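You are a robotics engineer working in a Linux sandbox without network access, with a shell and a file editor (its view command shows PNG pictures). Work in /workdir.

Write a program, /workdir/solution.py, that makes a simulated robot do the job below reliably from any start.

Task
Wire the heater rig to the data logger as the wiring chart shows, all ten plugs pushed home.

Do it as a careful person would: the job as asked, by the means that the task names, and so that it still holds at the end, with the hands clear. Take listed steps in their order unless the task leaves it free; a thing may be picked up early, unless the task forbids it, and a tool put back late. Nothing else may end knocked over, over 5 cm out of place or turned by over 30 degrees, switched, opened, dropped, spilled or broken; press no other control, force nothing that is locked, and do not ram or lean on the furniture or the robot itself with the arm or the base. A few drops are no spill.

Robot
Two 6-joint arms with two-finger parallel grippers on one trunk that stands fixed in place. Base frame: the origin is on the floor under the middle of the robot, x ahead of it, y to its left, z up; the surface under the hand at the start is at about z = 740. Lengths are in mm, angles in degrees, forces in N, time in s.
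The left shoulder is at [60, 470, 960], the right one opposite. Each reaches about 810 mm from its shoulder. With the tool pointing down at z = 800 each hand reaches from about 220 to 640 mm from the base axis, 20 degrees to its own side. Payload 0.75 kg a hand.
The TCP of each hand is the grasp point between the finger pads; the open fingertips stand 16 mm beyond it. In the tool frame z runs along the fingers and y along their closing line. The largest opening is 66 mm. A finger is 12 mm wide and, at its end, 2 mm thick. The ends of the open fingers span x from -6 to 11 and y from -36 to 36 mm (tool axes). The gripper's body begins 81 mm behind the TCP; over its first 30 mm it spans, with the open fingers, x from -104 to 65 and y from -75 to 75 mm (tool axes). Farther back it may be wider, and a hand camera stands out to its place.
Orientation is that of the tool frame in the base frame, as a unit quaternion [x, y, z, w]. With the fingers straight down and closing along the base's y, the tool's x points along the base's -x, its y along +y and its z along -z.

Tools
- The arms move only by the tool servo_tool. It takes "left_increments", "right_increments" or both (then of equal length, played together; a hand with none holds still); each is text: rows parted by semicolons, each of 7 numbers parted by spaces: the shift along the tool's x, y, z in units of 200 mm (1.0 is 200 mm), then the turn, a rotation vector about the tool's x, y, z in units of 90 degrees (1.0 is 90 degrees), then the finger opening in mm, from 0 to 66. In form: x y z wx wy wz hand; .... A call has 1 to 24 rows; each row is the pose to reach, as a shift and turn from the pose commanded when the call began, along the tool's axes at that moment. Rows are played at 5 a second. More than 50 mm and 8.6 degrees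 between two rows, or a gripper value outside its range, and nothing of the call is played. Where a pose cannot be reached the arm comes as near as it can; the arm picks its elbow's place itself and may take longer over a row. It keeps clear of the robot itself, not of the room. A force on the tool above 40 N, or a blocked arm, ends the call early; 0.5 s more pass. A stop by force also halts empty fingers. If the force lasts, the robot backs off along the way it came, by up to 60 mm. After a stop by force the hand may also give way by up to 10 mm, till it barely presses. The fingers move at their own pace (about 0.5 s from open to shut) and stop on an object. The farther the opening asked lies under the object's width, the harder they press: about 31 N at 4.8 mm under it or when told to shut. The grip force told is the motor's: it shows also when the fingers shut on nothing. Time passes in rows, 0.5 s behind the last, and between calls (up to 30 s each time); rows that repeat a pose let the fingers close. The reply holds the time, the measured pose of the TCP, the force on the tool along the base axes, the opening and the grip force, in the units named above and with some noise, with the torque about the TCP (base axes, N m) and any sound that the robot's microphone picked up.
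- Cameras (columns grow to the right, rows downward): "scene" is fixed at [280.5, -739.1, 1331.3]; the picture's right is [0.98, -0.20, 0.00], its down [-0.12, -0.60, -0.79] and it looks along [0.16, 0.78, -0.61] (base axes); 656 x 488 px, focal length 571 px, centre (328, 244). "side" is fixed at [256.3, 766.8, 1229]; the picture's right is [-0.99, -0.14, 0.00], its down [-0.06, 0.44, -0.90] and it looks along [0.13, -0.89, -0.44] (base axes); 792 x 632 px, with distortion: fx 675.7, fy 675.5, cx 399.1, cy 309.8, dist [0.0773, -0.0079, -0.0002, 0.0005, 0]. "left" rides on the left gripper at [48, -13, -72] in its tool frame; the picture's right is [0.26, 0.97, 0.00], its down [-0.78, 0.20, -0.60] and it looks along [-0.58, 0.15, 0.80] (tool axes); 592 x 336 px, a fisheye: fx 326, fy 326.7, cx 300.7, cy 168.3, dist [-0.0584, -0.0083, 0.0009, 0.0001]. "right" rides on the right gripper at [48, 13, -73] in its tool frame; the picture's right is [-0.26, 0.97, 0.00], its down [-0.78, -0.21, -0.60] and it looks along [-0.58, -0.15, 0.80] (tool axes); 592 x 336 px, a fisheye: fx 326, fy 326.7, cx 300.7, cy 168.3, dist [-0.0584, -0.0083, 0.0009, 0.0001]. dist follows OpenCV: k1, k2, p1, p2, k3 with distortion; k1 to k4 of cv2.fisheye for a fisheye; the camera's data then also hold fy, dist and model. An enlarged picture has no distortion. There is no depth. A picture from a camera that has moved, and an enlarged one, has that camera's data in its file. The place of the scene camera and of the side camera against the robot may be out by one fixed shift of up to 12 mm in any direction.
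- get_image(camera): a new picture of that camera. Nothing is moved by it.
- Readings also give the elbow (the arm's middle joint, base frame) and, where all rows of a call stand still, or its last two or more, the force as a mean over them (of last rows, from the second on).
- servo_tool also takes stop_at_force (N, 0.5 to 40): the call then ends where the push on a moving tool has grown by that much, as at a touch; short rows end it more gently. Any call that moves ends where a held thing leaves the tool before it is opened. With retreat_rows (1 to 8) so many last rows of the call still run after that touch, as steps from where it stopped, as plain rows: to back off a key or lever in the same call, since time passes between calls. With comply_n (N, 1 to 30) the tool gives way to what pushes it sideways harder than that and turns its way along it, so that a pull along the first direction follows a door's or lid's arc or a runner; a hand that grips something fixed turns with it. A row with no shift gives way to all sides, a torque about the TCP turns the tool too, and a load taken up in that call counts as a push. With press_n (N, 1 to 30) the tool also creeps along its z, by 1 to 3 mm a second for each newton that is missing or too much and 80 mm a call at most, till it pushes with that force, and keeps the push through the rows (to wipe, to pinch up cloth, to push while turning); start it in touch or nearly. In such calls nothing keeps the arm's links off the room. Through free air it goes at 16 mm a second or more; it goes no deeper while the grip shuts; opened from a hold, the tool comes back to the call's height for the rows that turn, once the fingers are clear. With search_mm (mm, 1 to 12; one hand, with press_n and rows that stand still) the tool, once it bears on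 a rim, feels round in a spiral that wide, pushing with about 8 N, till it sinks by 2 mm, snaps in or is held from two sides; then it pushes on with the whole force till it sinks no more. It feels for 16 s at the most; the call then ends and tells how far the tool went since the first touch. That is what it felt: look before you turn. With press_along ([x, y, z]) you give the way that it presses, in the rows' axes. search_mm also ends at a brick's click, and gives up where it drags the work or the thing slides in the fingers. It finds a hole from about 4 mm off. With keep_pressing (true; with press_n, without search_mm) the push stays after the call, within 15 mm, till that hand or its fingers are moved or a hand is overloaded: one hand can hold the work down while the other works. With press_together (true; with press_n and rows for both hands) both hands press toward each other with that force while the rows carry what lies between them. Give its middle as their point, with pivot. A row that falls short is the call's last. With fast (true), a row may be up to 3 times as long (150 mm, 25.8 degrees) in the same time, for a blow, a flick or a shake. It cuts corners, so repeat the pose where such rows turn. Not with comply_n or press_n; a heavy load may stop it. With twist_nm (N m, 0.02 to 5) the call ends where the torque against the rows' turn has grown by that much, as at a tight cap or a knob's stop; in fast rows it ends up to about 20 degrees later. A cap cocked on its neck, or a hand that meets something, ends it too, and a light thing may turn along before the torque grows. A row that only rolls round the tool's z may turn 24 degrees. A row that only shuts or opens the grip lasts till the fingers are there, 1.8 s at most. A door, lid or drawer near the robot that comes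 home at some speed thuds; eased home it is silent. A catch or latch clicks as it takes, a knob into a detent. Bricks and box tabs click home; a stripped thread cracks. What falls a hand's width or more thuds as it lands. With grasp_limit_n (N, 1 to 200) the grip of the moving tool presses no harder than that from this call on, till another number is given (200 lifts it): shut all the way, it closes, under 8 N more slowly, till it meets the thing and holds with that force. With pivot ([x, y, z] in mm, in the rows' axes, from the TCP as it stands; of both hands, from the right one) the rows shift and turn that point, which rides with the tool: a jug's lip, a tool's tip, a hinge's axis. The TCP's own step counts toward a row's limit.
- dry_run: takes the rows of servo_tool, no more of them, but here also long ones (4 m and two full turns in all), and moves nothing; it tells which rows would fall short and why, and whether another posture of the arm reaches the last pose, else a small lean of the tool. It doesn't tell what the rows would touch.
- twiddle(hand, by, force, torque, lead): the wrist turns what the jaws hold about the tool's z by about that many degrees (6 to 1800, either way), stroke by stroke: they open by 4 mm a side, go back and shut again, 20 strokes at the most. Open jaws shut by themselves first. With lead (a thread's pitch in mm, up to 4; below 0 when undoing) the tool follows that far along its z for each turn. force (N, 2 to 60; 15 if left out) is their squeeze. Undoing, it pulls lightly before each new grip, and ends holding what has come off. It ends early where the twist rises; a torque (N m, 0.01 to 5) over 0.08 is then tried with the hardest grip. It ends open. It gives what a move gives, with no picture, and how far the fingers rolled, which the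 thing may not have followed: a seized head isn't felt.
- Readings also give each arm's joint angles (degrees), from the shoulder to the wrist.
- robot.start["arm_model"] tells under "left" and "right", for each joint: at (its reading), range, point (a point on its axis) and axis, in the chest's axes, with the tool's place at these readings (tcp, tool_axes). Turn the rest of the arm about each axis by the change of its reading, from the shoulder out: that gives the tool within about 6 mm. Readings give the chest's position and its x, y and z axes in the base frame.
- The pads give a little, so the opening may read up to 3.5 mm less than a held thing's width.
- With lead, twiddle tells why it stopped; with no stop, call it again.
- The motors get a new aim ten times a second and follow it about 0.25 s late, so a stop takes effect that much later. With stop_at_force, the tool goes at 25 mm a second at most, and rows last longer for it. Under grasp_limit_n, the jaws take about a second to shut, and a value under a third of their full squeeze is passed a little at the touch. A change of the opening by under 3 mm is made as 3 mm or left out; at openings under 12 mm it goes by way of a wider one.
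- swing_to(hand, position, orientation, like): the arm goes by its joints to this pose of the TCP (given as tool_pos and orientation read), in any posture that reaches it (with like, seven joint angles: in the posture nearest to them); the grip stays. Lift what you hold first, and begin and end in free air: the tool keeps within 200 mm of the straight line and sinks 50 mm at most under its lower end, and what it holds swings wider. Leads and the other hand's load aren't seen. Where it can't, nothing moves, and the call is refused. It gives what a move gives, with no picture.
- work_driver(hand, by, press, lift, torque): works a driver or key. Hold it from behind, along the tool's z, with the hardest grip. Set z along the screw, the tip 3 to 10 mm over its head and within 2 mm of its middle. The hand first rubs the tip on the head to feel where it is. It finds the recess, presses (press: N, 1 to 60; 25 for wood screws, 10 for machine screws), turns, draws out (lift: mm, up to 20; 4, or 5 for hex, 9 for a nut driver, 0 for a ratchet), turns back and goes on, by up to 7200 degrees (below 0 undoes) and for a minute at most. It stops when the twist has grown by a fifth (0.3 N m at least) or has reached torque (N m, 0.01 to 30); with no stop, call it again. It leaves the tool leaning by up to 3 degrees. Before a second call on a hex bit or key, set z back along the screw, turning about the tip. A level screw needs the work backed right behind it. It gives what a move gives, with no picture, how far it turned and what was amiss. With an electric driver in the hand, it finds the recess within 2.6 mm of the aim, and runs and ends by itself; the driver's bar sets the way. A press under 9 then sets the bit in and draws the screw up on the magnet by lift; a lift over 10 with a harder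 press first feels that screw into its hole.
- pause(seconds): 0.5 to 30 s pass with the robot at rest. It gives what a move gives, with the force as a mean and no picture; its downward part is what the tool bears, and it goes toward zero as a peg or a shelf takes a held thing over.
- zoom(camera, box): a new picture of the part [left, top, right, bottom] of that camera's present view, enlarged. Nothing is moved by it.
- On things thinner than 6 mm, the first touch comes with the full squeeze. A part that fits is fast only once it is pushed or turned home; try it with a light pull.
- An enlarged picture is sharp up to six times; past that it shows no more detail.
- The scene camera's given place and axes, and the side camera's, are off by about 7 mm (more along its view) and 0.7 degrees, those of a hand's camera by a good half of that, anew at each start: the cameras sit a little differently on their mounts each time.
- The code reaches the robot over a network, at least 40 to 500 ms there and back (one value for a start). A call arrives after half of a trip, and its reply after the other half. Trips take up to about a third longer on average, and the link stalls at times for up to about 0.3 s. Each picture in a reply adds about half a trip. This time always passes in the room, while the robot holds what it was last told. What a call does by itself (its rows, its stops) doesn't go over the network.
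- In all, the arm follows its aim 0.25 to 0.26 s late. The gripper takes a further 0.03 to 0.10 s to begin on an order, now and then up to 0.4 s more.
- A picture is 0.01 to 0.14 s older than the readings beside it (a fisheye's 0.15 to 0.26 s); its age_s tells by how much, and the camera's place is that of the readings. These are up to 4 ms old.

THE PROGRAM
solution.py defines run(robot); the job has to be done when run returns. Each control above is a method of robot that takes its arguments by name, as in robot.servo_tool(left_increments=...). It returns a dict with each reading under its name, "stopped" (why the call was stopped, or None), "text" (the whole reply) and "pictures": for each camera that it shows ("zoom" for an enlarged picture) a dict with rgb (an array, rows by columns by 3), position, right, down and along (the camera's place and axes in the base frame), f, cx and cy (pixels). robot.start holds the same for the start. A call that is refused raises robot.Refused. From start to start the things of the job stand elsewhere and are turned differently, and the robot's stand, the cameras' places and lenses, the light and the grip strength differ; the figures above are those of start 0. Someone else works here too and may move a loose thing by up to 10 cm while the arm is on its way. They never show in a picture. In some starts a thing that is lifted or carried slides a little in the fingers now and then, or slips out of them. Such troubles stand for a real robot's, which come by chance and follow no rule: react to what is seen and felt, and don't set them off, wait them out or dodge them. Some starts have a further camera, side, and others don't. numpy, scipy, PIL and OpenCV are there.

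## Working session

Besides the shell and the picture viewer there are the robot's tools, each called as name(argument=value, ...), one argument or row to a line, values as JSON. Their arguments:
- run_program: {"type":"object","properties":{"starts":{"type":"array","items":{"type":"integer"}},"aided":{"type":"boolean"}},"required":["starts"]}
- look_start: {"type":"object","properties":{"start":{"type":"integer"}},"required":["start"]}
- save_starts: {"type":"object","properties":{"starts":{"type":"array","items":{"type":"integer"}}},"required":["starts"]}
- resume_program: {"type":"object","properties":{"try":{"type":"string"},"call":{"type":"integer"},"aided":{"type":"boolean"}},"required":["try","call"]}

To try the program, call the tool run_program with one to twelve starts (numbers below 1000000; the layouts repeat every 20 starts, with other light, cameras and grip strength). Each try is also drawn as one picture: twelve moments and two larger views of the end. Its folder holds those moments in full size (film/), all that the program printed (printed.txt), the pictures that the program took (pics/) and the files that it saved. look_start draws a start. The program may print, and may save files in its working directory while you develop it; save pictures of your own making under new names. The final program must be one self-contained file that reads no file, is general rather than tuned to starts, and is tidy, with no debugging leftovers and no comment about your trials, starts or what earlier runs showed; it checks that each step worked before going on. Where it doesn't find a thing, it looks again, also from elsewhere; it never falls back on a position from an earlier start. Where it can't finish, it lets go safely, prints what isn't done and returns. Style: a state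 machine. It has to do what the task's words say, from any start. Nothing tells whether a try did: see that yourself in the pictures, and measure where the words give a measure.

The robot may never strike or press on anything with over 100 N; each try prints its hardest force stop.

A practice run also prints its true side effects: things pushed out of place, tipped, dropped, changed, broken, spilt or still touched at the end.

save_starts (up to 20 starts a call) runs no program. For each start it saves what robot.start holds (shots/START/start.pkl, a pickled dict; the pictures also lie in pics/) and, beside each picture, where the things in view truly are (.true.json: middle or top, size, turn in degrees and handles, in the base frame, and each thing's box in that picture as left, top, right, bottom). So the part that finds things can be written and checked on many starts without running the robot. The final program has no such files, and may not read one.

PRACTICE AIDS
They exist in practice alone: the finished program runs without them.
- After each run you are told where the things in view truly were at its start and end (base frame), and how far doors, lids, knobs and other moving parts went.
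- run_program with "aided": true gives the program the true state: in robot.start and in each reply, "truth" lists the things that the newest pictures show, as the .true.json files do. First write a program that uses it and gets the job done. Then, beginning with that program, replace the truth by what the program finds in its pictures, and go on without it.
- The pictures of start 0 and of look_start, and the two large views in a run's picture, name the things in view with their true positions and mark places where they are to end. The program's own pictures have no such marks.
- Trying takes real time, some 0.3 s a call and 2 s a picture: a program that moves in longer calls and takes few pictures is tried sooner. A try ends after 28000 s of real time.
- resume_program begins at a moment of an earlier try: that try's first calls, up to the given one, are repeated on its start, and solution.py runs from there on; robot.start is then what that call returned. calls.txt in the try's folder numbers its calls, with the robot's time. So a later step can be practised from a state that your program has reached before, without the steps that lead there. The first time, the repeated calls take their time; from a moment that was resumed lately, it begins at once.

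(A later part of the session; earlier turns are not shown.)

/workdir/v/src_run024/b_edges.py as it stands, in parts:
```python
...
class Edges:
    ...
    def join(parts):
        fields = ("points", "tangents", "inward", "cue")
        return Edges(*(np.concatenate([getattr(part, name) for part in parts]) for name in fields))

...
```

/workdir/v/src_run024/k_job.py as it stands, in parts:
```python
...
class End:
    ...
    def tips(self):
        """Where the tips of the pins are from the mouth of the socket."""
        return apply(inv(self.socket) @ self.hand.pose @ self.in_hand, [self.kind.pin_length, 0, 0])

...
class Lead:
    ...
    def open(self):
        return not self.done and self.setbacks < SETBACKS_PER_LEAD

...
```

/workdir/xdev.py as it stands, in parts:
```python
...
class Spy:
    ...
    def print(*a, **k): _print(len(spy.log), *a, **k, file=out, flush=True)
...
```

```bash
cd /workdir && cat src/h_hand.py src/i_calib.py src/j_bench.py
```

```text
# ---------------------------------------------------------------- moving the hands

FRICTION_BAND = np.array([0.24, 0.7, 0.35, 0.11, 0.05, 0.22])
STIFFNESS = np.array([1.45, 4.0, 5.0, 0.87, 2.1, 0.5])
FULL_OPENING = 66.0
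MAX_ROWS = 24


class Trouble(Exception):
    """A step did not work out as planned."""


class OutOfReach(Trouble):
    """A hand cannot get to a pose."""


class Hand:
    """One arm with its gripper and camera. Its poses are corrected for the joints' zero errors."""

    def __init__(self, robot, name):
        self.robot, self.name = robot, name
        self.side = 1 if name == "left" else -1
        self.chain = Chain(robot.start["arm_model"][name], shift(*robot.start["chest position"]))
        self.offsets = np.zeros(6)
        self.snapped = self.popped = False
        self.note(robot.start)
        self.aim = self.joints
        self.sag, self.play, self.strain = np.zeros((3, 6))
        self.opening = FULL_OPENING
        self.lens = Picture(robot.start["pictures"][name])
        self.camera = inv(self.reading) @ self.lens.pose

    def note(self, reply):
        self.reading = shift(*reply[self.name + "_tool_pos"])
        self.reading[:3, :3] = Rotation.from_quat(reply[self.name + "_orientation"]).as_matrix()
        rounded = np.array(reply[self.name + "_joint angles"])[self.chain.used]
        exact = self.chain.solve(self.reading, rounded)
        self.joints = rounded if exact is None else exact
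        self.gap = reply[self.name + "_finger_gap"]
        self.force = np.array(reply[self.name + "_wrist_force"])
        self.snapped |= "snap" in str(reply.get("heard"))
        self.popped |= "pop" in str(reply.get("heard"))

    @property
    def pose(self):
        return self.chain.forward(self.joints + self.offsets)[0]

    def reach(self, pose, near=None, bend=12.0, spare=4.0):
        """The joint readings for a pose, with the elbow bent and the joints off their stops by so much; or None."""
        joints = self.chain.solve(pose, (self.joints if near is None else near) + self.offsets)
        if joints is None or joints[2] < bend or np.minimum(joints - self.chain.low, self.chain.high - joints).min() < spare:
            return None
        return joints - self.offsets

    def allows(self, pose, opening):
        """Whether the robot lets the hand come down to a pose that lies near its own stand."""
        route = [self.reach(shift(-5, 0, height) @ pose, None, 3.0, 0.0) for height in (45, -4)]
        if any(joints is None for joints in route):
            return False
        rows = self.rows([joints + self.sag for joints in route], opening)
        return "fall short" not in self.robot.dry_run(**{self.name + "_increments": rows})["text"]

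    def route(self, goal, step, near=None, partly=False, spare=0.0):
        """Joint readings along the straight way to a pose, slowing down at its end; partly: as far as the arm gets."""
        near = self.joints if near is None else near
        start = self.chain.forward(near + self.offsets)[0]
        way = difference(goal, start)
        count = max(1, int(np.ceil(max(norm(way[:3]) / step, norm(way[3:]) / min(6.0, step / 2)))))
        shares = np.arange(1, count + 1) / count
        if count > 1 and step > 10:
            shares = np.r_[shares[:-1], 1 - 0.45 / count, 1 - 0.15 / count, 1]
        route = [near]
        for share in shares:
            pose = twist(np.r_[start[:3, 3] + share * way[:3], share * way[3:]])
            pose[:3, :3] = pose[:3, :3] @ start[:3, :3]
            joints = self.reach(pose, route[-1], 3.0, spare)
            if joints is None or np.abs(joints - route[-1]).max() > 25:
                if partly:
                    return route
                raise OutOfReach(f"the {self.name} hand cannot reach {np.round(goal[:3, 3])}")
            route.append(joints)
        return route[1:]

    def turning_route(self, goal, step, near):
        """A straight route on which the hand turns the way round that its wrist allows, though that be the longer one."""
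        joints = self.reach(goal, near, 3.0, 0.0)
        if joints is None or np.abs(joints - near).max() < 120:
            return self.route(goal, step, near)
        start, halfway = (self.chain.forward(posture + self.offsets)[0] for posture in (near, (near + joints) / 2))
        halfway[:3, 3] = (start[:3, 3] + goal[:3, 3]) / 2
        first = self.route(halfway, step, near)
        return first + self.route(goal, step, first[-1])

    def aims(self, route, push):
        """What to command for a route: ahead of each joint by its friction, and by its give under the push."""
        jacobian = self.chain.forward(route[-1])[1]
        strain = np.degrees(jacobian[:3].T @ push) / 1000 / STIFFNESS
        aims, last, play = [], self.joints, self.play
        for k, joints in enumerate(route, 1):
            moving = np.abs(joints - last) > 0.02
            play = np.where(moving, np.sign(joints - last) * FRICTION_BAND, play)
            aims.append(joints + self.sag + play + self.strain + (strain - self.strain) * k / len(route))
            last = np.where(moving, joints, last)
        self.strain = strain
        return aims

    def splits(self, aims):
        """Into how many rows the step to each aim has to be split."""
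        poses = [self.chain.forward(aim)[0] for aim in (self.aim, *aims)]
        steps = [difference(pose, last) for last, pose in itertools.pairwise(poses)]
        return [1 + int(max(norm(step[:3]) / 42, norm(step[3:]) / 7.8)) for step in steps]

    def rows(self, aims, opening):
        steps = [untwist(inv(self.chain.forward(self.aim)[0]) @ self.chain.forward(aim)[0]) for aim in aims]
        return ";".join(" ".join(f"{value:.6f}" for value in (*step[:3] / 200, *step[3:] / 90, opening)) for step in steps)

    def follow(self, aims, reply, in_touch):
        """Keeps account of the command and of each joint's place in its friction band; tells if the hand fell short."""
        last_aim, last_joints = self.aim, self.joints
        self.note(reply)
        if reply["stopped"]:
            self.aim = self.joints
            self.sag, self.play, self.strain = np.zeros((3, 6))
            return True
        for aim in aims:
            self.play = np.clip(self.play + aim - self.aim, -FRICTION_BAND, FRICTION_BAND)
            self.aim = aim
        moved = self.joints - last_joints
        freed = (np.abs(moved) > 0.1) & (np.abs(self.aim - last_aim) < 3) & (moved * (self.aim - last_aim) > 0)
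        self.play = np.where(freed, np.sign(moved) * FRICTION_BAND, self.play)
        settled = self.joints + self.sag + self.play
        behind = norm(self.chain.forward(self.joints)[1][:3] @ (self.aim - settled))
        barred, astray = f"{self.name} hand out of reach" in reply["text"], behind > 30 and not in_touch
        if barred or astray and norm(self.force) < 12:
            self.aim, self.strain = settled, np.zeros(6)
        elif not astray and not in_touch:
            self.sag = self.aim - self.joints - self.play
        return astray or barred and behind > 5

    def look(self, point=None, field=100.0):
        """A picture: the whole view, or one enlarged to so many millimetres around a point."""
        if point is None:
            reply = self.robot.get_image(camera=self.name)
        else:
            self.lens.pose = self.pose @ self.camera
            size = np.array([self.lens.width, self.lens.height])
            half = np.clip(self.lens.focal[0] * field / 2 / norm(point - self.lens.eye), 45, size[1] / 2 - 1)
            middle = np.clip(self.lens.project(point), half, size - 1 - half)
            reply = self.robot.zoom(camera=self.name, box=[int(v) for v in (*middle - half, *middle + half)])
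        picture = Picture(next(iter(reply["pictures"].values())))
        picture.pose = self.pose @ self.camera
        picture.hidden = finger_mask(picture, self.pose, self.gap)
        return picture


def resampled(points, times):
    return np.array([np.interp(times, np.arange(len(points)), column) for column in np.transpose(points)]).T


def play(routes, hold=1, push=(0, 0, 0), release=False, in_touch=False, least_rows=1, **options):
    """Takes hands along their routes together; at the end they push with the given force, and release it if asked."""
    robot = next(iter(routes)).robot
    count = max(least_rows, *(len(route) for route in routes.values()))
    aims = {}
    for hand, route in routes.items():
        route = resampled([hand.joints, *route], np.linspace(0, len(route), count + 1)[1:])
        aims[hand] = hand.aims(route, np.asarray(push, float))
        aims[hand] += aims[hand][-1:] * hold
        if release:
            aims[hand] += hand.aims([route[-1]] * 4, np.zeros(3))
    splits = np.max([hand.splits(aims[hand]) for hand in routes], 0)
    times = np.concatenate([k + np.arange(1, split + 1) / split for k, split in enumerate(splits)])
    aims = {hand: resampled([hand.aim, *aims[hand]], times) for hand in routes}
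    for first in range(0, len(times), MAX_ROWS):
        part = {hand: aims[hand][first:first + MAX_ROWS] for hand in routes}
        rows = {hand.name + "_increments": hand.rows(part[hand], hand.opening) for hand in routes}
        reply = robot.servo_tool(**rows, **options)
        short = [hand.name for hand in routes if hand.follow(part[hand], reply, in_touch)]
        if reply["stopped"]:
            raise Trouble(reply["stopped"])
        if short:
            raise OutOfReach(f"the {short[0]} hand did not get where it was sent")


def move(hand, goal, step=26.0, **options):
    """Takes a hand straight to a pose."""
    play({hand: hand.route(goal, step)}, **options)


def steer(hand, goal, step, tolerance):
    """Takes a hand to a pose, correcting until it is that near."""
    for _ in range(3):
        move(hand, goal, step)
        if norm(difference(goal, hand.pose)[:3]) < tolerance:
            return


def tug(hand, goal):
    """Takes a hand to a pose against a cable that may hold it back, pulling ever harder; tells if it got there."""
    for beyond in np.minimum(np.arange(32, 76, 2), 54):
        way = difference(goal, hand.pose)[:3]
        move(hand, shift(*unit(way) * min(0, beyond - norm(way))) @ goal, 10.0, hold=4, in_touch=True)
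        print("tug", hand.pose[:3, 3], difference(goal, hand.pose)[:3], hand.force, hand.gap)
        if norm(difference(goal, hand.pose)[:3]) < 16:
            return True
    return False


def set_opening(hand, opening):
    hand.opening = float(np.clip(opening, 0, FULL_OPENING))
    play({hand: [hand.joints]}, hold=3, in_touch=True)


# ---------------------------------------------------------------- calibration

OFFSET_SPREAD = np.array([1.0, 0.7, 1.0, 2.5, 2.0, 2.5])


def view_pose(hand, point, distance, yaw, tilt):
    """The pose from which the hand's camera looks at a point between the open fingers."""
    pose = hand_pose([0, 0, 0], yaw, tilt)
    eye = hand.camera[:3, 3]
    pose[:3, 3] = point - apply(pose, eye + distance * unit(np.array([0, 0, 8.0]) - eye))
    return pose


def calibrate_mount(hand):
    """Finds how the camera really sits on the gripper from the outline of the open fingers."""
    picture = hand.look(hand.pose[:3, 3], 90)
    edges = finger_edges(hand.gap)
    starts = [hand.pose @ shift(x, y) for x in (0, -6, 6) for y in (0, -6, 6)]
    fits = [fit_pose(picture, start, lambda _: edges, (7, 5, 3, 2, 1, 0.6), hand.pose, (5, 5, 5, 0.4, 0.4, 0.4))
            for start in starts]
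    fingers, share, _ = max(fits, key=lambda fit: fit[1])
    if share > 0.7:
        hand.camera = inv(fingers) @ picture.pose
    return share > 0.7


class PanelView:
    """The sockets of a panel as one hand saw them, in the tool's frame."""

    def __init__(self, hand, panel, picture, pose):
        sockets = apply(pose, [panel.socket(index)[:3, 3] for index in range(len(panel.shapes))])
        pixels = picture.project(sockets)
        seen = picture.inside(pixels, 20) & (sample(picture.hidden.astype(np.uint8), pixels[None])[0] == 0)
        self.hand, self.panel, self.joints, self.indices = hand, panel, hand.joints, np.flatnonzero(seen)
        self.picture = picture
        self.sockets, self.eye = apply(inv(hand.pose), sockets[seen]), apply(inv(hand.pose), picture.eye)

    def learn_lettering(self):
        picture = self.picture
        picture.pose = self.hand.chain.forward(self.joints + self.hand.offsets)[0] @ self.hand.camera
        pose = self.panel.track(picture, self.panel.pose, 3, picture.hidden, (3, 3, 3, 0.3, 0.05, 0.3))[0]
        self.panel.learn_lettering(picture, pose, picture.hidden)

    def misfit(self, offsets, panel_pose):
        tool = self.hand.chain.forward(self.joints + offsets)[0]
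        error = apply(inv(tool) @ panel_pose, [self.panel.socket(i)[:3, 3] for i in self.indices]) - self.sockets
        rays = unit(self.sockets - self.eye)
        depth = (error * rays).sum(1, keepdims=True)
        across = error - rays * depth
        return np.r_[across.mean(0) / 0.5, (across - across.mean(0)).ravel() / 0.3,
                     depth.mean() / 1.5, (depth - depth.mean()).ravel() / 1.5]


def calibrate_arms(hands, panels, views):
    """Fits the joints' zero errors and the panels' places so that all views agree."""
    def unpack(x):
        poses = [frame([px, py, TABLE_Z + SOCKET_HEIGHT], yaw) for px, py, yaw in x[12:].reshape(-1, 3)]
        return dict(zip(hands, x[:12].reshape(2, 6))), dict(zip(panels, poses))

    def misfit(x):
        offsets, poses = unpack(x)
        parts = [view.misfit(offsets[view.hand], poses[view.panel]) for view in views]
        for hand in hands:
            drift = hand.chain.forward(hand.joints)[1][:3] @ offsets[hand]
            parts += [offsets[hand] / OFFSET_SPREAD, drift / 8]
        return np.concatenate(parts)

    start = np.concatenate([hand.offsets for hand in hands]
                           + [[*panel.pose[:2, 3], angles(panel.pose)[0]] for panel in panels])
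    fit = least_squares(misfit, start, loss="soft_l1", f_scale=2.0, max_nfev=20)
    offsets, poses = unpack(fit.x)
    for hand in hands:
        hand.offsets = offsets[hand]
    for panel in panels:
        panel.pose = poses[panel]
    return np.sqrt(np.mean(fit.fun ** 2))


# ---------------------------------------------------------------- keeping clear of things

@functools.lru_cache(maxsize=None)
def hand_points(gap):
    """Points on the outside of the gripper, in the tool frame."""
    points = []
    for side in (1, -1):
        for back in (0, 8, 16, 25, 35, 45, 57, 75, 95):
            flare = min(back, 57)
            points += [(x, side * (gap / 2 + 1.8 + 0.46 * flare), FINGER_LENGTH - back)
                       for x in (-1.8 - 0.2 * flare, 8.2 + 0.2 * flare)]
    points += itertools.product((-27, 0, 27), (-75, -50, -25, 0, 25, 50, 75), (-81, -110))
    points += itertools.product((-104, -78, -52), (-25, 0, 25), (-81, -125))
    points += itertools.product((45, 66), (-25, 0, 25), (-66, -110))
    points += itertools.product((-35, 35), (-45, 45), (-140, -170, -200, -240))
    return np.array(points, float)


class Block:
    """A box-shaped obstacle between two corners in some frame."""

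    def __init__(self, pose, low, high):
        self.into, self.low, self.high = inv(pose), np.asarray(low, float), np.asarray(high, float)

    @staticmethod
    def around(pose, shape):
        return Block(pose, shape.outline.min(0), shape.outline.max(0))

    def distance(self, points):
        """The least distance from these points; below zero if one lies within."""
        local = apply(self.into, points)
        beyond = np.maximum(self.low - local, local - self.high)
        return (norm(np.maximum(beyond, 0)) + np.minimum(beyond.max(1), 0)).min()


STAND_FRONT = 186.0
STAND = [Block(shift(), (-300, -700, 0), (STAND_FRONT, 700, 836))]
STAND += [Block(shift(y=470 * side), (-300, -95, 0), (STAND_FRONT + 9, 95, 900)) for side in (1, -1)]


def clearance(blocks, points):
    return min((block.distance(points) for block in blocks), default=np.inf)


DETOURS = ((0, 0, 0), (40, 0, 0), (0, 0, 40), (50, 0, 40), (90, 0, 0), (0, 0, 90), (60, 0, 90), (0, 0, 150), (70, 0, 150),
           (30, 30, 30), (60, 60, 80), (-40, 0, 120))


def plan_way(hand, goal, blocks, load=(), step=26.0):
    """Three routes, up, across and down, that take the hand and its load to the goal clear of the blocks."""
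    points = np.concatenate([hand_points(round(max(hand.gap, hand.opening))), np.reshape(load, (-1, 3))])
    start = hand.pose
    least = {block: min(12.0, *(block.distance(apply(pose, points)) - 1.5 for pose in (start, goal))) for block in blocks}
    low = min(start[2, 3], goal[2, 3])
    for back, out, rise in DETOURS:
        stops = [shift(*np.array([-back, out * hand.side]) * (pose[2, 3] < 900), max(0.0, low + rise - pose[2, 3])) @ pose
                 for pose in (start, goal)]
        routes, near = [], hand.joints
        try:
            for last, pose in itertools.pairwise((start, *stops, goal)):
                routes.append(hand.turning_route(pose, step, near) if norm(difference(pose, last)) > 0.5 else [])
                near = routes[-1][-1] if routes[-1] else near
        except OutOfReach:
            continue
        poses = (hand.chain.forward(joints + hand.offsets)[0] for route in routes for joints in route)
        if all(block.distance(apply(pose, points)) > least[block] for pose in poses for block in blocks):
            return routes
    raise OutOfReach(f"the {hand.name} hand has no clear way to {np.round(goal[:3, 3])}")


def follow_ways(ways, **options):
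    """Plays the planned routes of one hand or both."""
    for legs in zip(*ways.values()):
        if any(legs):
            play({hand: route for hand, route in zip(ways, legs) if route}, **options)


# ---------------------------------------------------------------- ways to take hold of a plug

BOOT_WIDTH = 7.0


class Grip:
    """A way to take a lying plug. Only a firm one will do for plugging in; the others serve to move it."""

    def __init__(self, along, tilt, lean, margin, height, turn=0, firm=False):
        self.along, self.tilt, self.lean, self.turn = along, tilt, lean, turn
        self.margin, self.height, self.firm = margin, height, firm
        self.by_boot, self.by_pins = along > 34, along < 0

    def width(self, plug):
        return BOOT_WIDTH if self.by_boot else plug.shape.pin_span if self.by_pins else plug.shape.width

    def opening(self, plug):
        return self.width(plug) + 2 * self.margin

    def holds(self, plug, gap):
        """Whether this gap of the shut fingers means that they hold the plug, and no cable with it."""
        return -3.5 - self.by_boot < gap - self.width(plug) < 0.8 + 2 * (not self.firm)

    def base(self, plug):
        """The level frame at the point of the plug's axis that is gripped."""
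        yaw, pitch, _ = angles(plug.pose)
        return frame(apply(plug.pose, [-self.along, 0, 0]), yaw, np.clip(pitch, -15, 15))

    def place(self, plug):
        """The tool's pose, and by how much the bench keeps the fingertips from their full depth."""
        base = self.base(plug) @ frame(roll=self.lean)
        tool = base @ shift(z=-3) @ hand_pose([0, 0, 0], self.turn, self.tilt) @ shift(-3.2, 0, -FINGER_LENGTH)
        floor = np.clip(apply(plug.pose, plug.shape.corners)[:, 2].min(), TABLE_Z - 3, TABLE_Z + 2)
        tips = apply(tool, [(x, y * (self.opening(plug) / 2 + 1), FINGER_LENGTH) for x in (-1.8, 8.2) for y in (-1, 1)])
        short = max(0.0, floor + self.height - tips[:, 2].min()) / base[2, 2]
        return shift(*short * base[:3, 2]) @ tool, short

    def above(self, plug, height):
        """The tool's pose so far back on its way down."""
        tool = self.place(plug)[0]
        return shift(*height * unit(UP + unit(UP - tool[:3, 1] * tool[2, 1]))) @ tool

    def footprints(self, plug):
        """Points on the bench that each finger sweeps as it comes down and closes."""
        across = self.width(plug) / 2 + np.linspace(1.0, self.margin + 4, 6)
        return [apply(self.base(plug), [(x, side * y, -2) for x in np.arange(-8, 9, 2) for y in across])
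                for side in (1, -1)]

    def held(self, plug):
        """Where the plug will be in the tool's frame once the pads have lined it up."""
        tool = self.place(plug)[0]
        return inv(tool) @ plug.pose if self.by_boot else lined_up(inv(tool) @ plug.pose, plug.shape)

    def can_roll(self, plug, way):
        """Whether the hand can roll the plug far enough this way, with this grip, that it falls on its next side."""
        if plug.shape is plug.kind:
            return self.by_boot and self.lean * way <= -24
        return not (self.firm or self.by_boot or self.by_pins or self.lean)

    def resembles(self, other):
        """How much it counts against this grip that the other one has failed."""
        return 0.7 * self.firm + 1.5 * ((self.along, self.height) == (other.along, other.height))

    def cost(self, plug, busy):
        """How poor this grip is, or None if the fingers would not get hold."""
        short, skew = self.place(plug)[1], abs(self.lean - angles(plug.pose)[2])
        shallow = short + plug.shape.width / 2 * np.sin(np.radians(skew))
        if short > 1.8 if self.by_boot else shallow > 6 or skew > 27 or self.firm and short > 3.8:
            return None
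        crowd = sum(np.sqrt(busy(points).mean()) for points in self.footprints(plug))
        cost = crowd * (4.0 if self.height < 4 else 1.5) + 0.25 * short + 0.02 * skew + 0.15 * (5.5 - self.margin)
        cost += 3 * np.sqrt(busy(plug.top(-self.along - 7, -self.along + 7)).mean())
        if self.firm:
            return cost + 0.06 * abs(self.along - 21) + 0.04 * abs(self.tilt - 25)
        return cost + 3.5 + 0.8 * self.by_boot + 0.01 * abs(self.tilt - 15)


def lined_up(in_hand, shape):
    """A plug's pose in the tool's frame, set square and midway between the pads."""
    ahead, left = unit(in_hand[:3, 0] * [1, 0, 1]), [0, np.sign(in_hand[1, 1]), 0]
    pose = np.eye(4)
    pose[:3, :3] = np.c_[ahead, left, np.cross(ahead, left)]
    pose[:3, 3] = apply(in_hand, shape.middle) * [1, 0, 1] - pose[:3, :3] @ shape.middle
    return pose


def both_ways(*values):
    return sorted({sign * value for value in values for sign in (1, -1)}, key=abs)


FIRM_GRIPS = [Grip(*way, firm=True) for way in itertools.product((21, 16, 26, 11), (25, 18, 11), both_ways(0, 6, 11, 16),
                                                                 (5.5, 3.5), (1.4, 4.6))]
BODY_GRIPS = [Grip(*way) for way in itertools.product((17, 27, 8), (15, 0, -15), both_ways(0, 10, 17, 23),
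                                                      (4.0,), (0.5, 4.6), (0, 180))]
BOOT_GRIPS = [Grip(along, tilt, lean, 3.5, -0.5, turn) for lean in both_ways(0, 10, 18, 24, 28, 32)
              for along, tilt, turn in ((41.5, 15, 0), (44.5, 0, 0), (42.5, 0, 180), (40.5, -12, 180))]
PIN_GRIPS = [Grip(-9, tilt, lean, 3.0, 4.0, turn) for lean in both_ways(0, 10)
             for tilt, turn in ((0, 0), (-10, 0), (10, 180), (20, 180))]
LOOSE_GRIPS = BODY_GRIPS + BOOT_GRIPS + PIN_GRIPS
```

```bash
cd /workdir && sed -n 305,325p src/k_job.py; grep -n "print(" src/*.py; cat xdev.py
```

```text
        lifts = {end.hand: shift(0, -12 * end.hand.side, 22 - end.tips()[2]) @ end.hand.pose
                 for end in held if end.tips()[2] < 10}
        if lifts:
            play({hand: hand.route(pose, 12.0, partly=True, spare=2.0) for hand, pose in lifts.items()})
        self.end, waiting = held[0], np.clip(390 - self.lead.span, 25, 110)
        follow_ways({end.hand: plan_way(end.hand, end.tool_at(-42, waiting * end.hand.side * (end is not self.end), 22),
                                        self.blocks() + STAND, apply(end.in_hand, end.kind.outline), 16.0) for end in held})
        return self.insert

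    def insert(self):
        """Steers the pins into the socket by sight, until a light push shows that they have entered."""
        end = self.end
        move(end.hand, end.tool_at(-30, 0, 6), 8.0)
        self.sight(end)
        for y, z in ((0, 0), (0, 0), (0, 1.8), (0, -1.8), (1.8, 0), (-1.8, 0)):
            end.hand.snapped = False
            for depth in (-14, -8, -4, -4, -4):
                held_back = abs(end.tips()[1]) > 7.5
                if held_back or not self.can_plug_in(end):
                    return self.regrip
                move(end.hand, end.tool_at(depth, y, z), 8.0 if depth < -10 else 4.0)
src/h_hand.py:205:        print("tug", hand.pose[:3, 3], difference(goal, hand.pose)[:3], hand.force, hand.gap)
src/k_job.py:135:                print(f"{state.__name__}: {trouble}")
src/k_job.py:195:        print(f"connecting {self.lead}")
src/k_job.py:264:                print("brush", centre, way, round(first), round(reach), round(last), tilt, yaw)
src/k_job.py:269:                print("swept", difference(stop, hand.pose)[:3], hand.force)
src/k_job.py:288:            print("moves", round(followed), round(slack), [round(norm((a.middle - b.middle)[:2])) for a, b in matched(before, plugs)])
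src/k_job.py:347:        print(f"{end.label}: {'snapped home' if end.home else 'pushed in, but no snap was heard'}")
src/k_job.py:437:        print("not connected: " + ", ".join(undone) if undone else "all ten plugs are home")
src/k_job.py:655:            print(end.label, "gap", round(gap, 1), round(share, 2), count, round(colours[-1], 2))
src/k_job.py:721:        print(f"grip {best[0]:.1f} {list(vars(best[1]).values())} roll 0", plug.middle, angles(plug.pose))
src/k_job.py:740:            print("near", round(share, 2), untwist(inv(plug.pose) @ pose))
src/k_job.py:755:        print('down', round(sunk, 1), difference(grip.above(plug, 0), hand.pose)[:3], hand.force)
src/k_job.py:796:        print("spot", spot[:3, 3], angles(spot))
src/k_job.py:871:            print("wide", round(share, 2), round(wide[1], 2))
src/k_job.py:877:        if np.abs(slid).max() > 2.5: print("slid", slid)
src/k_job.py:892:        print(end.label, end.tips(), round(end.share, 2), count, end.hand.force)


import pickle, time, copy
np.set_printoptions(precision=1, suppress=True, linewidth=200)
_print = print
class Spy:
    def __init__(s, robot): s.r = robot; s.log = []; s.start = robot.start; s.Refused = robot.Refused
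    def __getattr__(s, n):
        if n.startswith('__'): raise AttributeError(n)
        def f(**k):
            r = getattr(s.r, n)(**k); q = dict(r)
            if q.get('pictures'): q['pictures'] = {c: {a: b for a, b in p.items() if a != 'rgb'} for c, p in r['pictures'].items()}
            s.log.append((n, k, q))
            for l in r['text'].split('\n'):
                if n == 'servo_tool' and not l.startswith(('left_', 'right_', 'chest', 'clock', 'heard: click', 'left joints', 'right joints', 'stops so')): print('  !', l[:200])
            return r
        return f
LOOKS = {}
def run(robot):
    global print
    spy = Spy(robot); out = open('trace.txt', 'w'); t0 = time.time()
    def print(*a, **k): _print(len(spy.log), *a, **k, file=out, flush=True)
    job = Job(spy)
    look = Hand.look
    def look_(hand, *a, **k):
        p = look(hand, *a, **k)
        LOOKS[len(spy.log)] = dict(hand=hand.name, tool=hand.pose, gap=hand.gap, pose=p.pose.copy(), panels=[q.pose for q in job.panels.values()],
            ends=[(e.label, e.home, e.in_hand, e.face, e.roll, e.plug and e.plug.pose) for l in job.leads for e in l.ends], end=job.end and job.end.label)
        return p
    Hand.look = look_
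    for name in STATES.split():
        def wrap_(f, name=name):
            def g():
                print('==', name, round(time.time() - t0), round(time.process_time()), job.end.label if job.end else '')
                r = f()
                if name == 'survey':
                    for h in job.hands: print('  loose', [(p.kind.name[0] + '' * (p.kind is p.shape) + 's' * (p.kind is not p.shape), *p.middle.round().astype(int).tolist(), round(angles(p.pose)[0]), round(float(p.rating), 2)) for p in job.loose.get(h, [])])
                return r
            g.__name__ = name; return g
        if hasattr(job, name): setattr(job, name, wrap_(getattr(job, name)))
    try: MAIN(job)
    except Exception:
        import traceback; print(traceback.format_exc()); _print('CRASH')
    finally:
        pickle.dump((robot.start, spy.log), open('log.pkl', 'wb')); pickle.dump(LOOKS, open('looks.pkl', 'wb'))
        _print('home', sum(e.home for l in job.leads for e in l.ends), 'setbacks', job.setbacks, 'real s', round(time.time() - t0))
STATES = 'calibrate survey choose peel fetch brush pair carry insert push check pull_out regrip inspect recover give_up finish'
def MAIN(job): job.run()
```

```bash
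cd /workdir && python3 - <<'EOF'
import re
p='src/k_job.py'; s=open(p).read()
drop=['print("brush"','print("swept"','print("moves"','print(end.label, "gap"','print(f"grip ','print("near"',"print('down'",'print("spot"','print("wide"','slid = untwist','if np.abs(slid)','end.share = share','print(end.label, end.tips()']
lines=s.split('\n'); out=[l for l in lines if not any(l.strip().startswith(d) for d in drop)]
print(len(lines)-len(out), len(drop))
open(p,'w').write('\n'.join(out))
p='src/h_hand.py'; s=open(p).read()
lines=s.split('\n'); out=[l for l in lines if not l.strip().startswith('print("tug"')]
print(len(lines)-len(out))
open(p,'w').write('\n'.join(out))
EOF
cat src/*.py > /tmp/final.py && python3 - <<'EOF'
import ast,re,collections
s=open('/tmp/final.py').read(); t=ast.parse(s)
print('lines',s.count('\n'))
for i,l in enumerate(s.split('\n'),1):
    if len(l)>120: print(i,len(l),l.strip()[:70])
words=collections.Counter(re.findall(r'[A-Za-z_]\w*',s))
for n in ast.walk(t):
    if isinstance(n,(ast.FunctionDef,ast.ClassDef)) and words[n.name]<2: print('unused def',n.name)
for n in t.body:
    if isinstance(n,ast.Assign):
        for x in ast.walk(n):
            if isinstance(x,ast.Name) and isinstance(x.ctx,ast.Store) and words[x.id]<2: print('unused const',x.id)
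# unused locals and args
for f in ast.walk(t):
    if isinstance(f,ast.FunctionDef):
        st={x.id for x in ast.walk(f) if isinstance(x,ast.Name) and isinstance(x.ctx,ast.Store)}|{a.arg for a in f.args.args}
        ld={x.id for x in ast.walk(f) if isinstance(x,ast.Name) and isinstance(x.ctx,ast.Load)}
        u=st-ld-{'_','self'}
        if u: print('unused local',f.name,u)
st={x.attr for x in ast.walk(t) if isinstance(x,ast.Attribute) and isinstance(x.ctx,ast.Store)}
ld={x.attr for x in ast.walk(t) if isinstance(x,ast.Attribute) and isinstance(x.ctx,ast.Load)}
print('unused attrs',st-ld)
import builtins
defined=set(dir(builtins))|{x.id for x in ast.walk(t) if isinstance(x,ast.Name) and isinstance(x.ctx,ast.Store)}|{x.name for x in ast.walk(t) if isinstance(x,(ast.FunctionDef,ast.ClassDef))}|{x.arg for x in ast.walk(t) if isinstance(x,ast.arg)}|{(a.asname or a.name) for x in ast.walk(t) if isinstance(x,(ast.Import,ast.ImportFrom)) for a in x.names}
print('undefined',{x.id for x in ast.walk(t) if isinstance(x,ast.Name)}-defined)
EOF
head -c 600 /tmp/final.py; grep -n "#" /tmp/final.py
```

```text
13 13
1
lines 2140
465 124 if index in self.lettering or not picture.inside(pixels).all() or samp
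549 122 return far, near, near + [0, side * 1.8, 0], np.array([-0.354, side * 
624 126 pins = max(np.median(darkness((y - radius - 2.2, y + radius + 2.2), 0)
637 124 return 4 * inner.mean(1) - 2 * outer.mean(1) + 0.5 * cable + 0.4 * np.
799 125 if joints is None or joints[2] < bend or np.minimum(joints - self.chai
833 122 """A straight route on which the hand turns the way round that its wri
863 123 return ";".join(" ".join(f"{value:.6f}" for value in (*step[:3] / 200,
1083 122 DETOURS = ((0, 0, 0), (40, 0, 0), (0, 0, 40), (50, 0, 40), (90, 0, 0),
1091 122 least = {block: min(12.0, *(block.distance(apply(pose, points)) - 1.5 
1094 122 stops = [shift(*np.array([-back, out * hand.side]) * (pose[2, 3] < 900
1206 121 FIRM_GRIPS = [Grip(*way, firm=True) for way in itertools.product((21, 
1522 124 self.blocks() + STAND, apply(end.in_hand, end.kind.outline), 16.0) for
1666 132 return [*self.blocks(), *STAND, Block(other, (-115, -90, -260), (80, 9
1672 127 if room < 0 or hand.reach(tool, bend=bend) is None or clearance(STAND,
1875 123 return min(self.loose_like(lead.other(end)), key=lambda other: abs(nor
1883 122 deeper = lead.loop_depth - min(other.loop_depth for other in self.lead
1996 129 if all(self.room_at(hand, tool, 36, 35) > 4 for tool in (FIRM_GRIPS[0]
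2076 123 wide = plug_in_socket(picture, shape, end.socket) if end.entered else 
unused def __getitem__
unused def __len__
unused def __str__
unused local fit {'count'}
unused attrs set()
undefined {'trouble'}
import contextlib
import functools
import itertools

import cv2
import numpy as np
from scipy.optimize import least_squares, linear_sum_assignment
from scipy.spatial import ConvexHull
from scipy.spatial.transform import Rotation


# ---------------------------------------------------------------- geometry

def frame(pos=(0, 0, 0), yaw=0.0, pitch=0.0, roll=0.0):
    """A 4 x 4 pose from a position and yaw, pitch and roll in degrees."""
    T = np.eye(4)
    T[:3, :3] = Rotation.from_euler("ZYX", [yaw, pitch, roll], degrees=True).as_matrix()
    T[:3, 3] = pos
    return T


def shift(x=0.0, y=012:# ---------------------------------------------------------------- geometry
68:# ---------------------------------------------------------------- pictures
149:# ---------------------------------------------------------------- fitting a model's edges to a picture
281:# ---------------------------------------------------------------- the plugs
365:# ---------------------------------------------------------------- the socket panels
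488:# ---------------------------------------------------------------- the arms
541:# ---------------------------------------------------------------- the fingers
574:# ---------------------------------------------------------------- finding plugs
749:# ---------------------------------------------------------------- moving the hands
961:# ---------------------------------------------------------------- calibration
1039:# ---------------------------------------------------------------- keeping clear of things
1116:# ---------------------------------------------------------------- ways to take hold of a plug
1217:# ---------------------------------------------------------------- the job
1362:    # ------------------------------------------------------------ states
1656:    # ------------------------------------------------------------ getting about
1699:    # ------------------------------------------------------------ calibrating
1749:    # ------------------------------------------------------------ looking for plugs
1872:    # ------------------------------------------------------------ handling plugs
```

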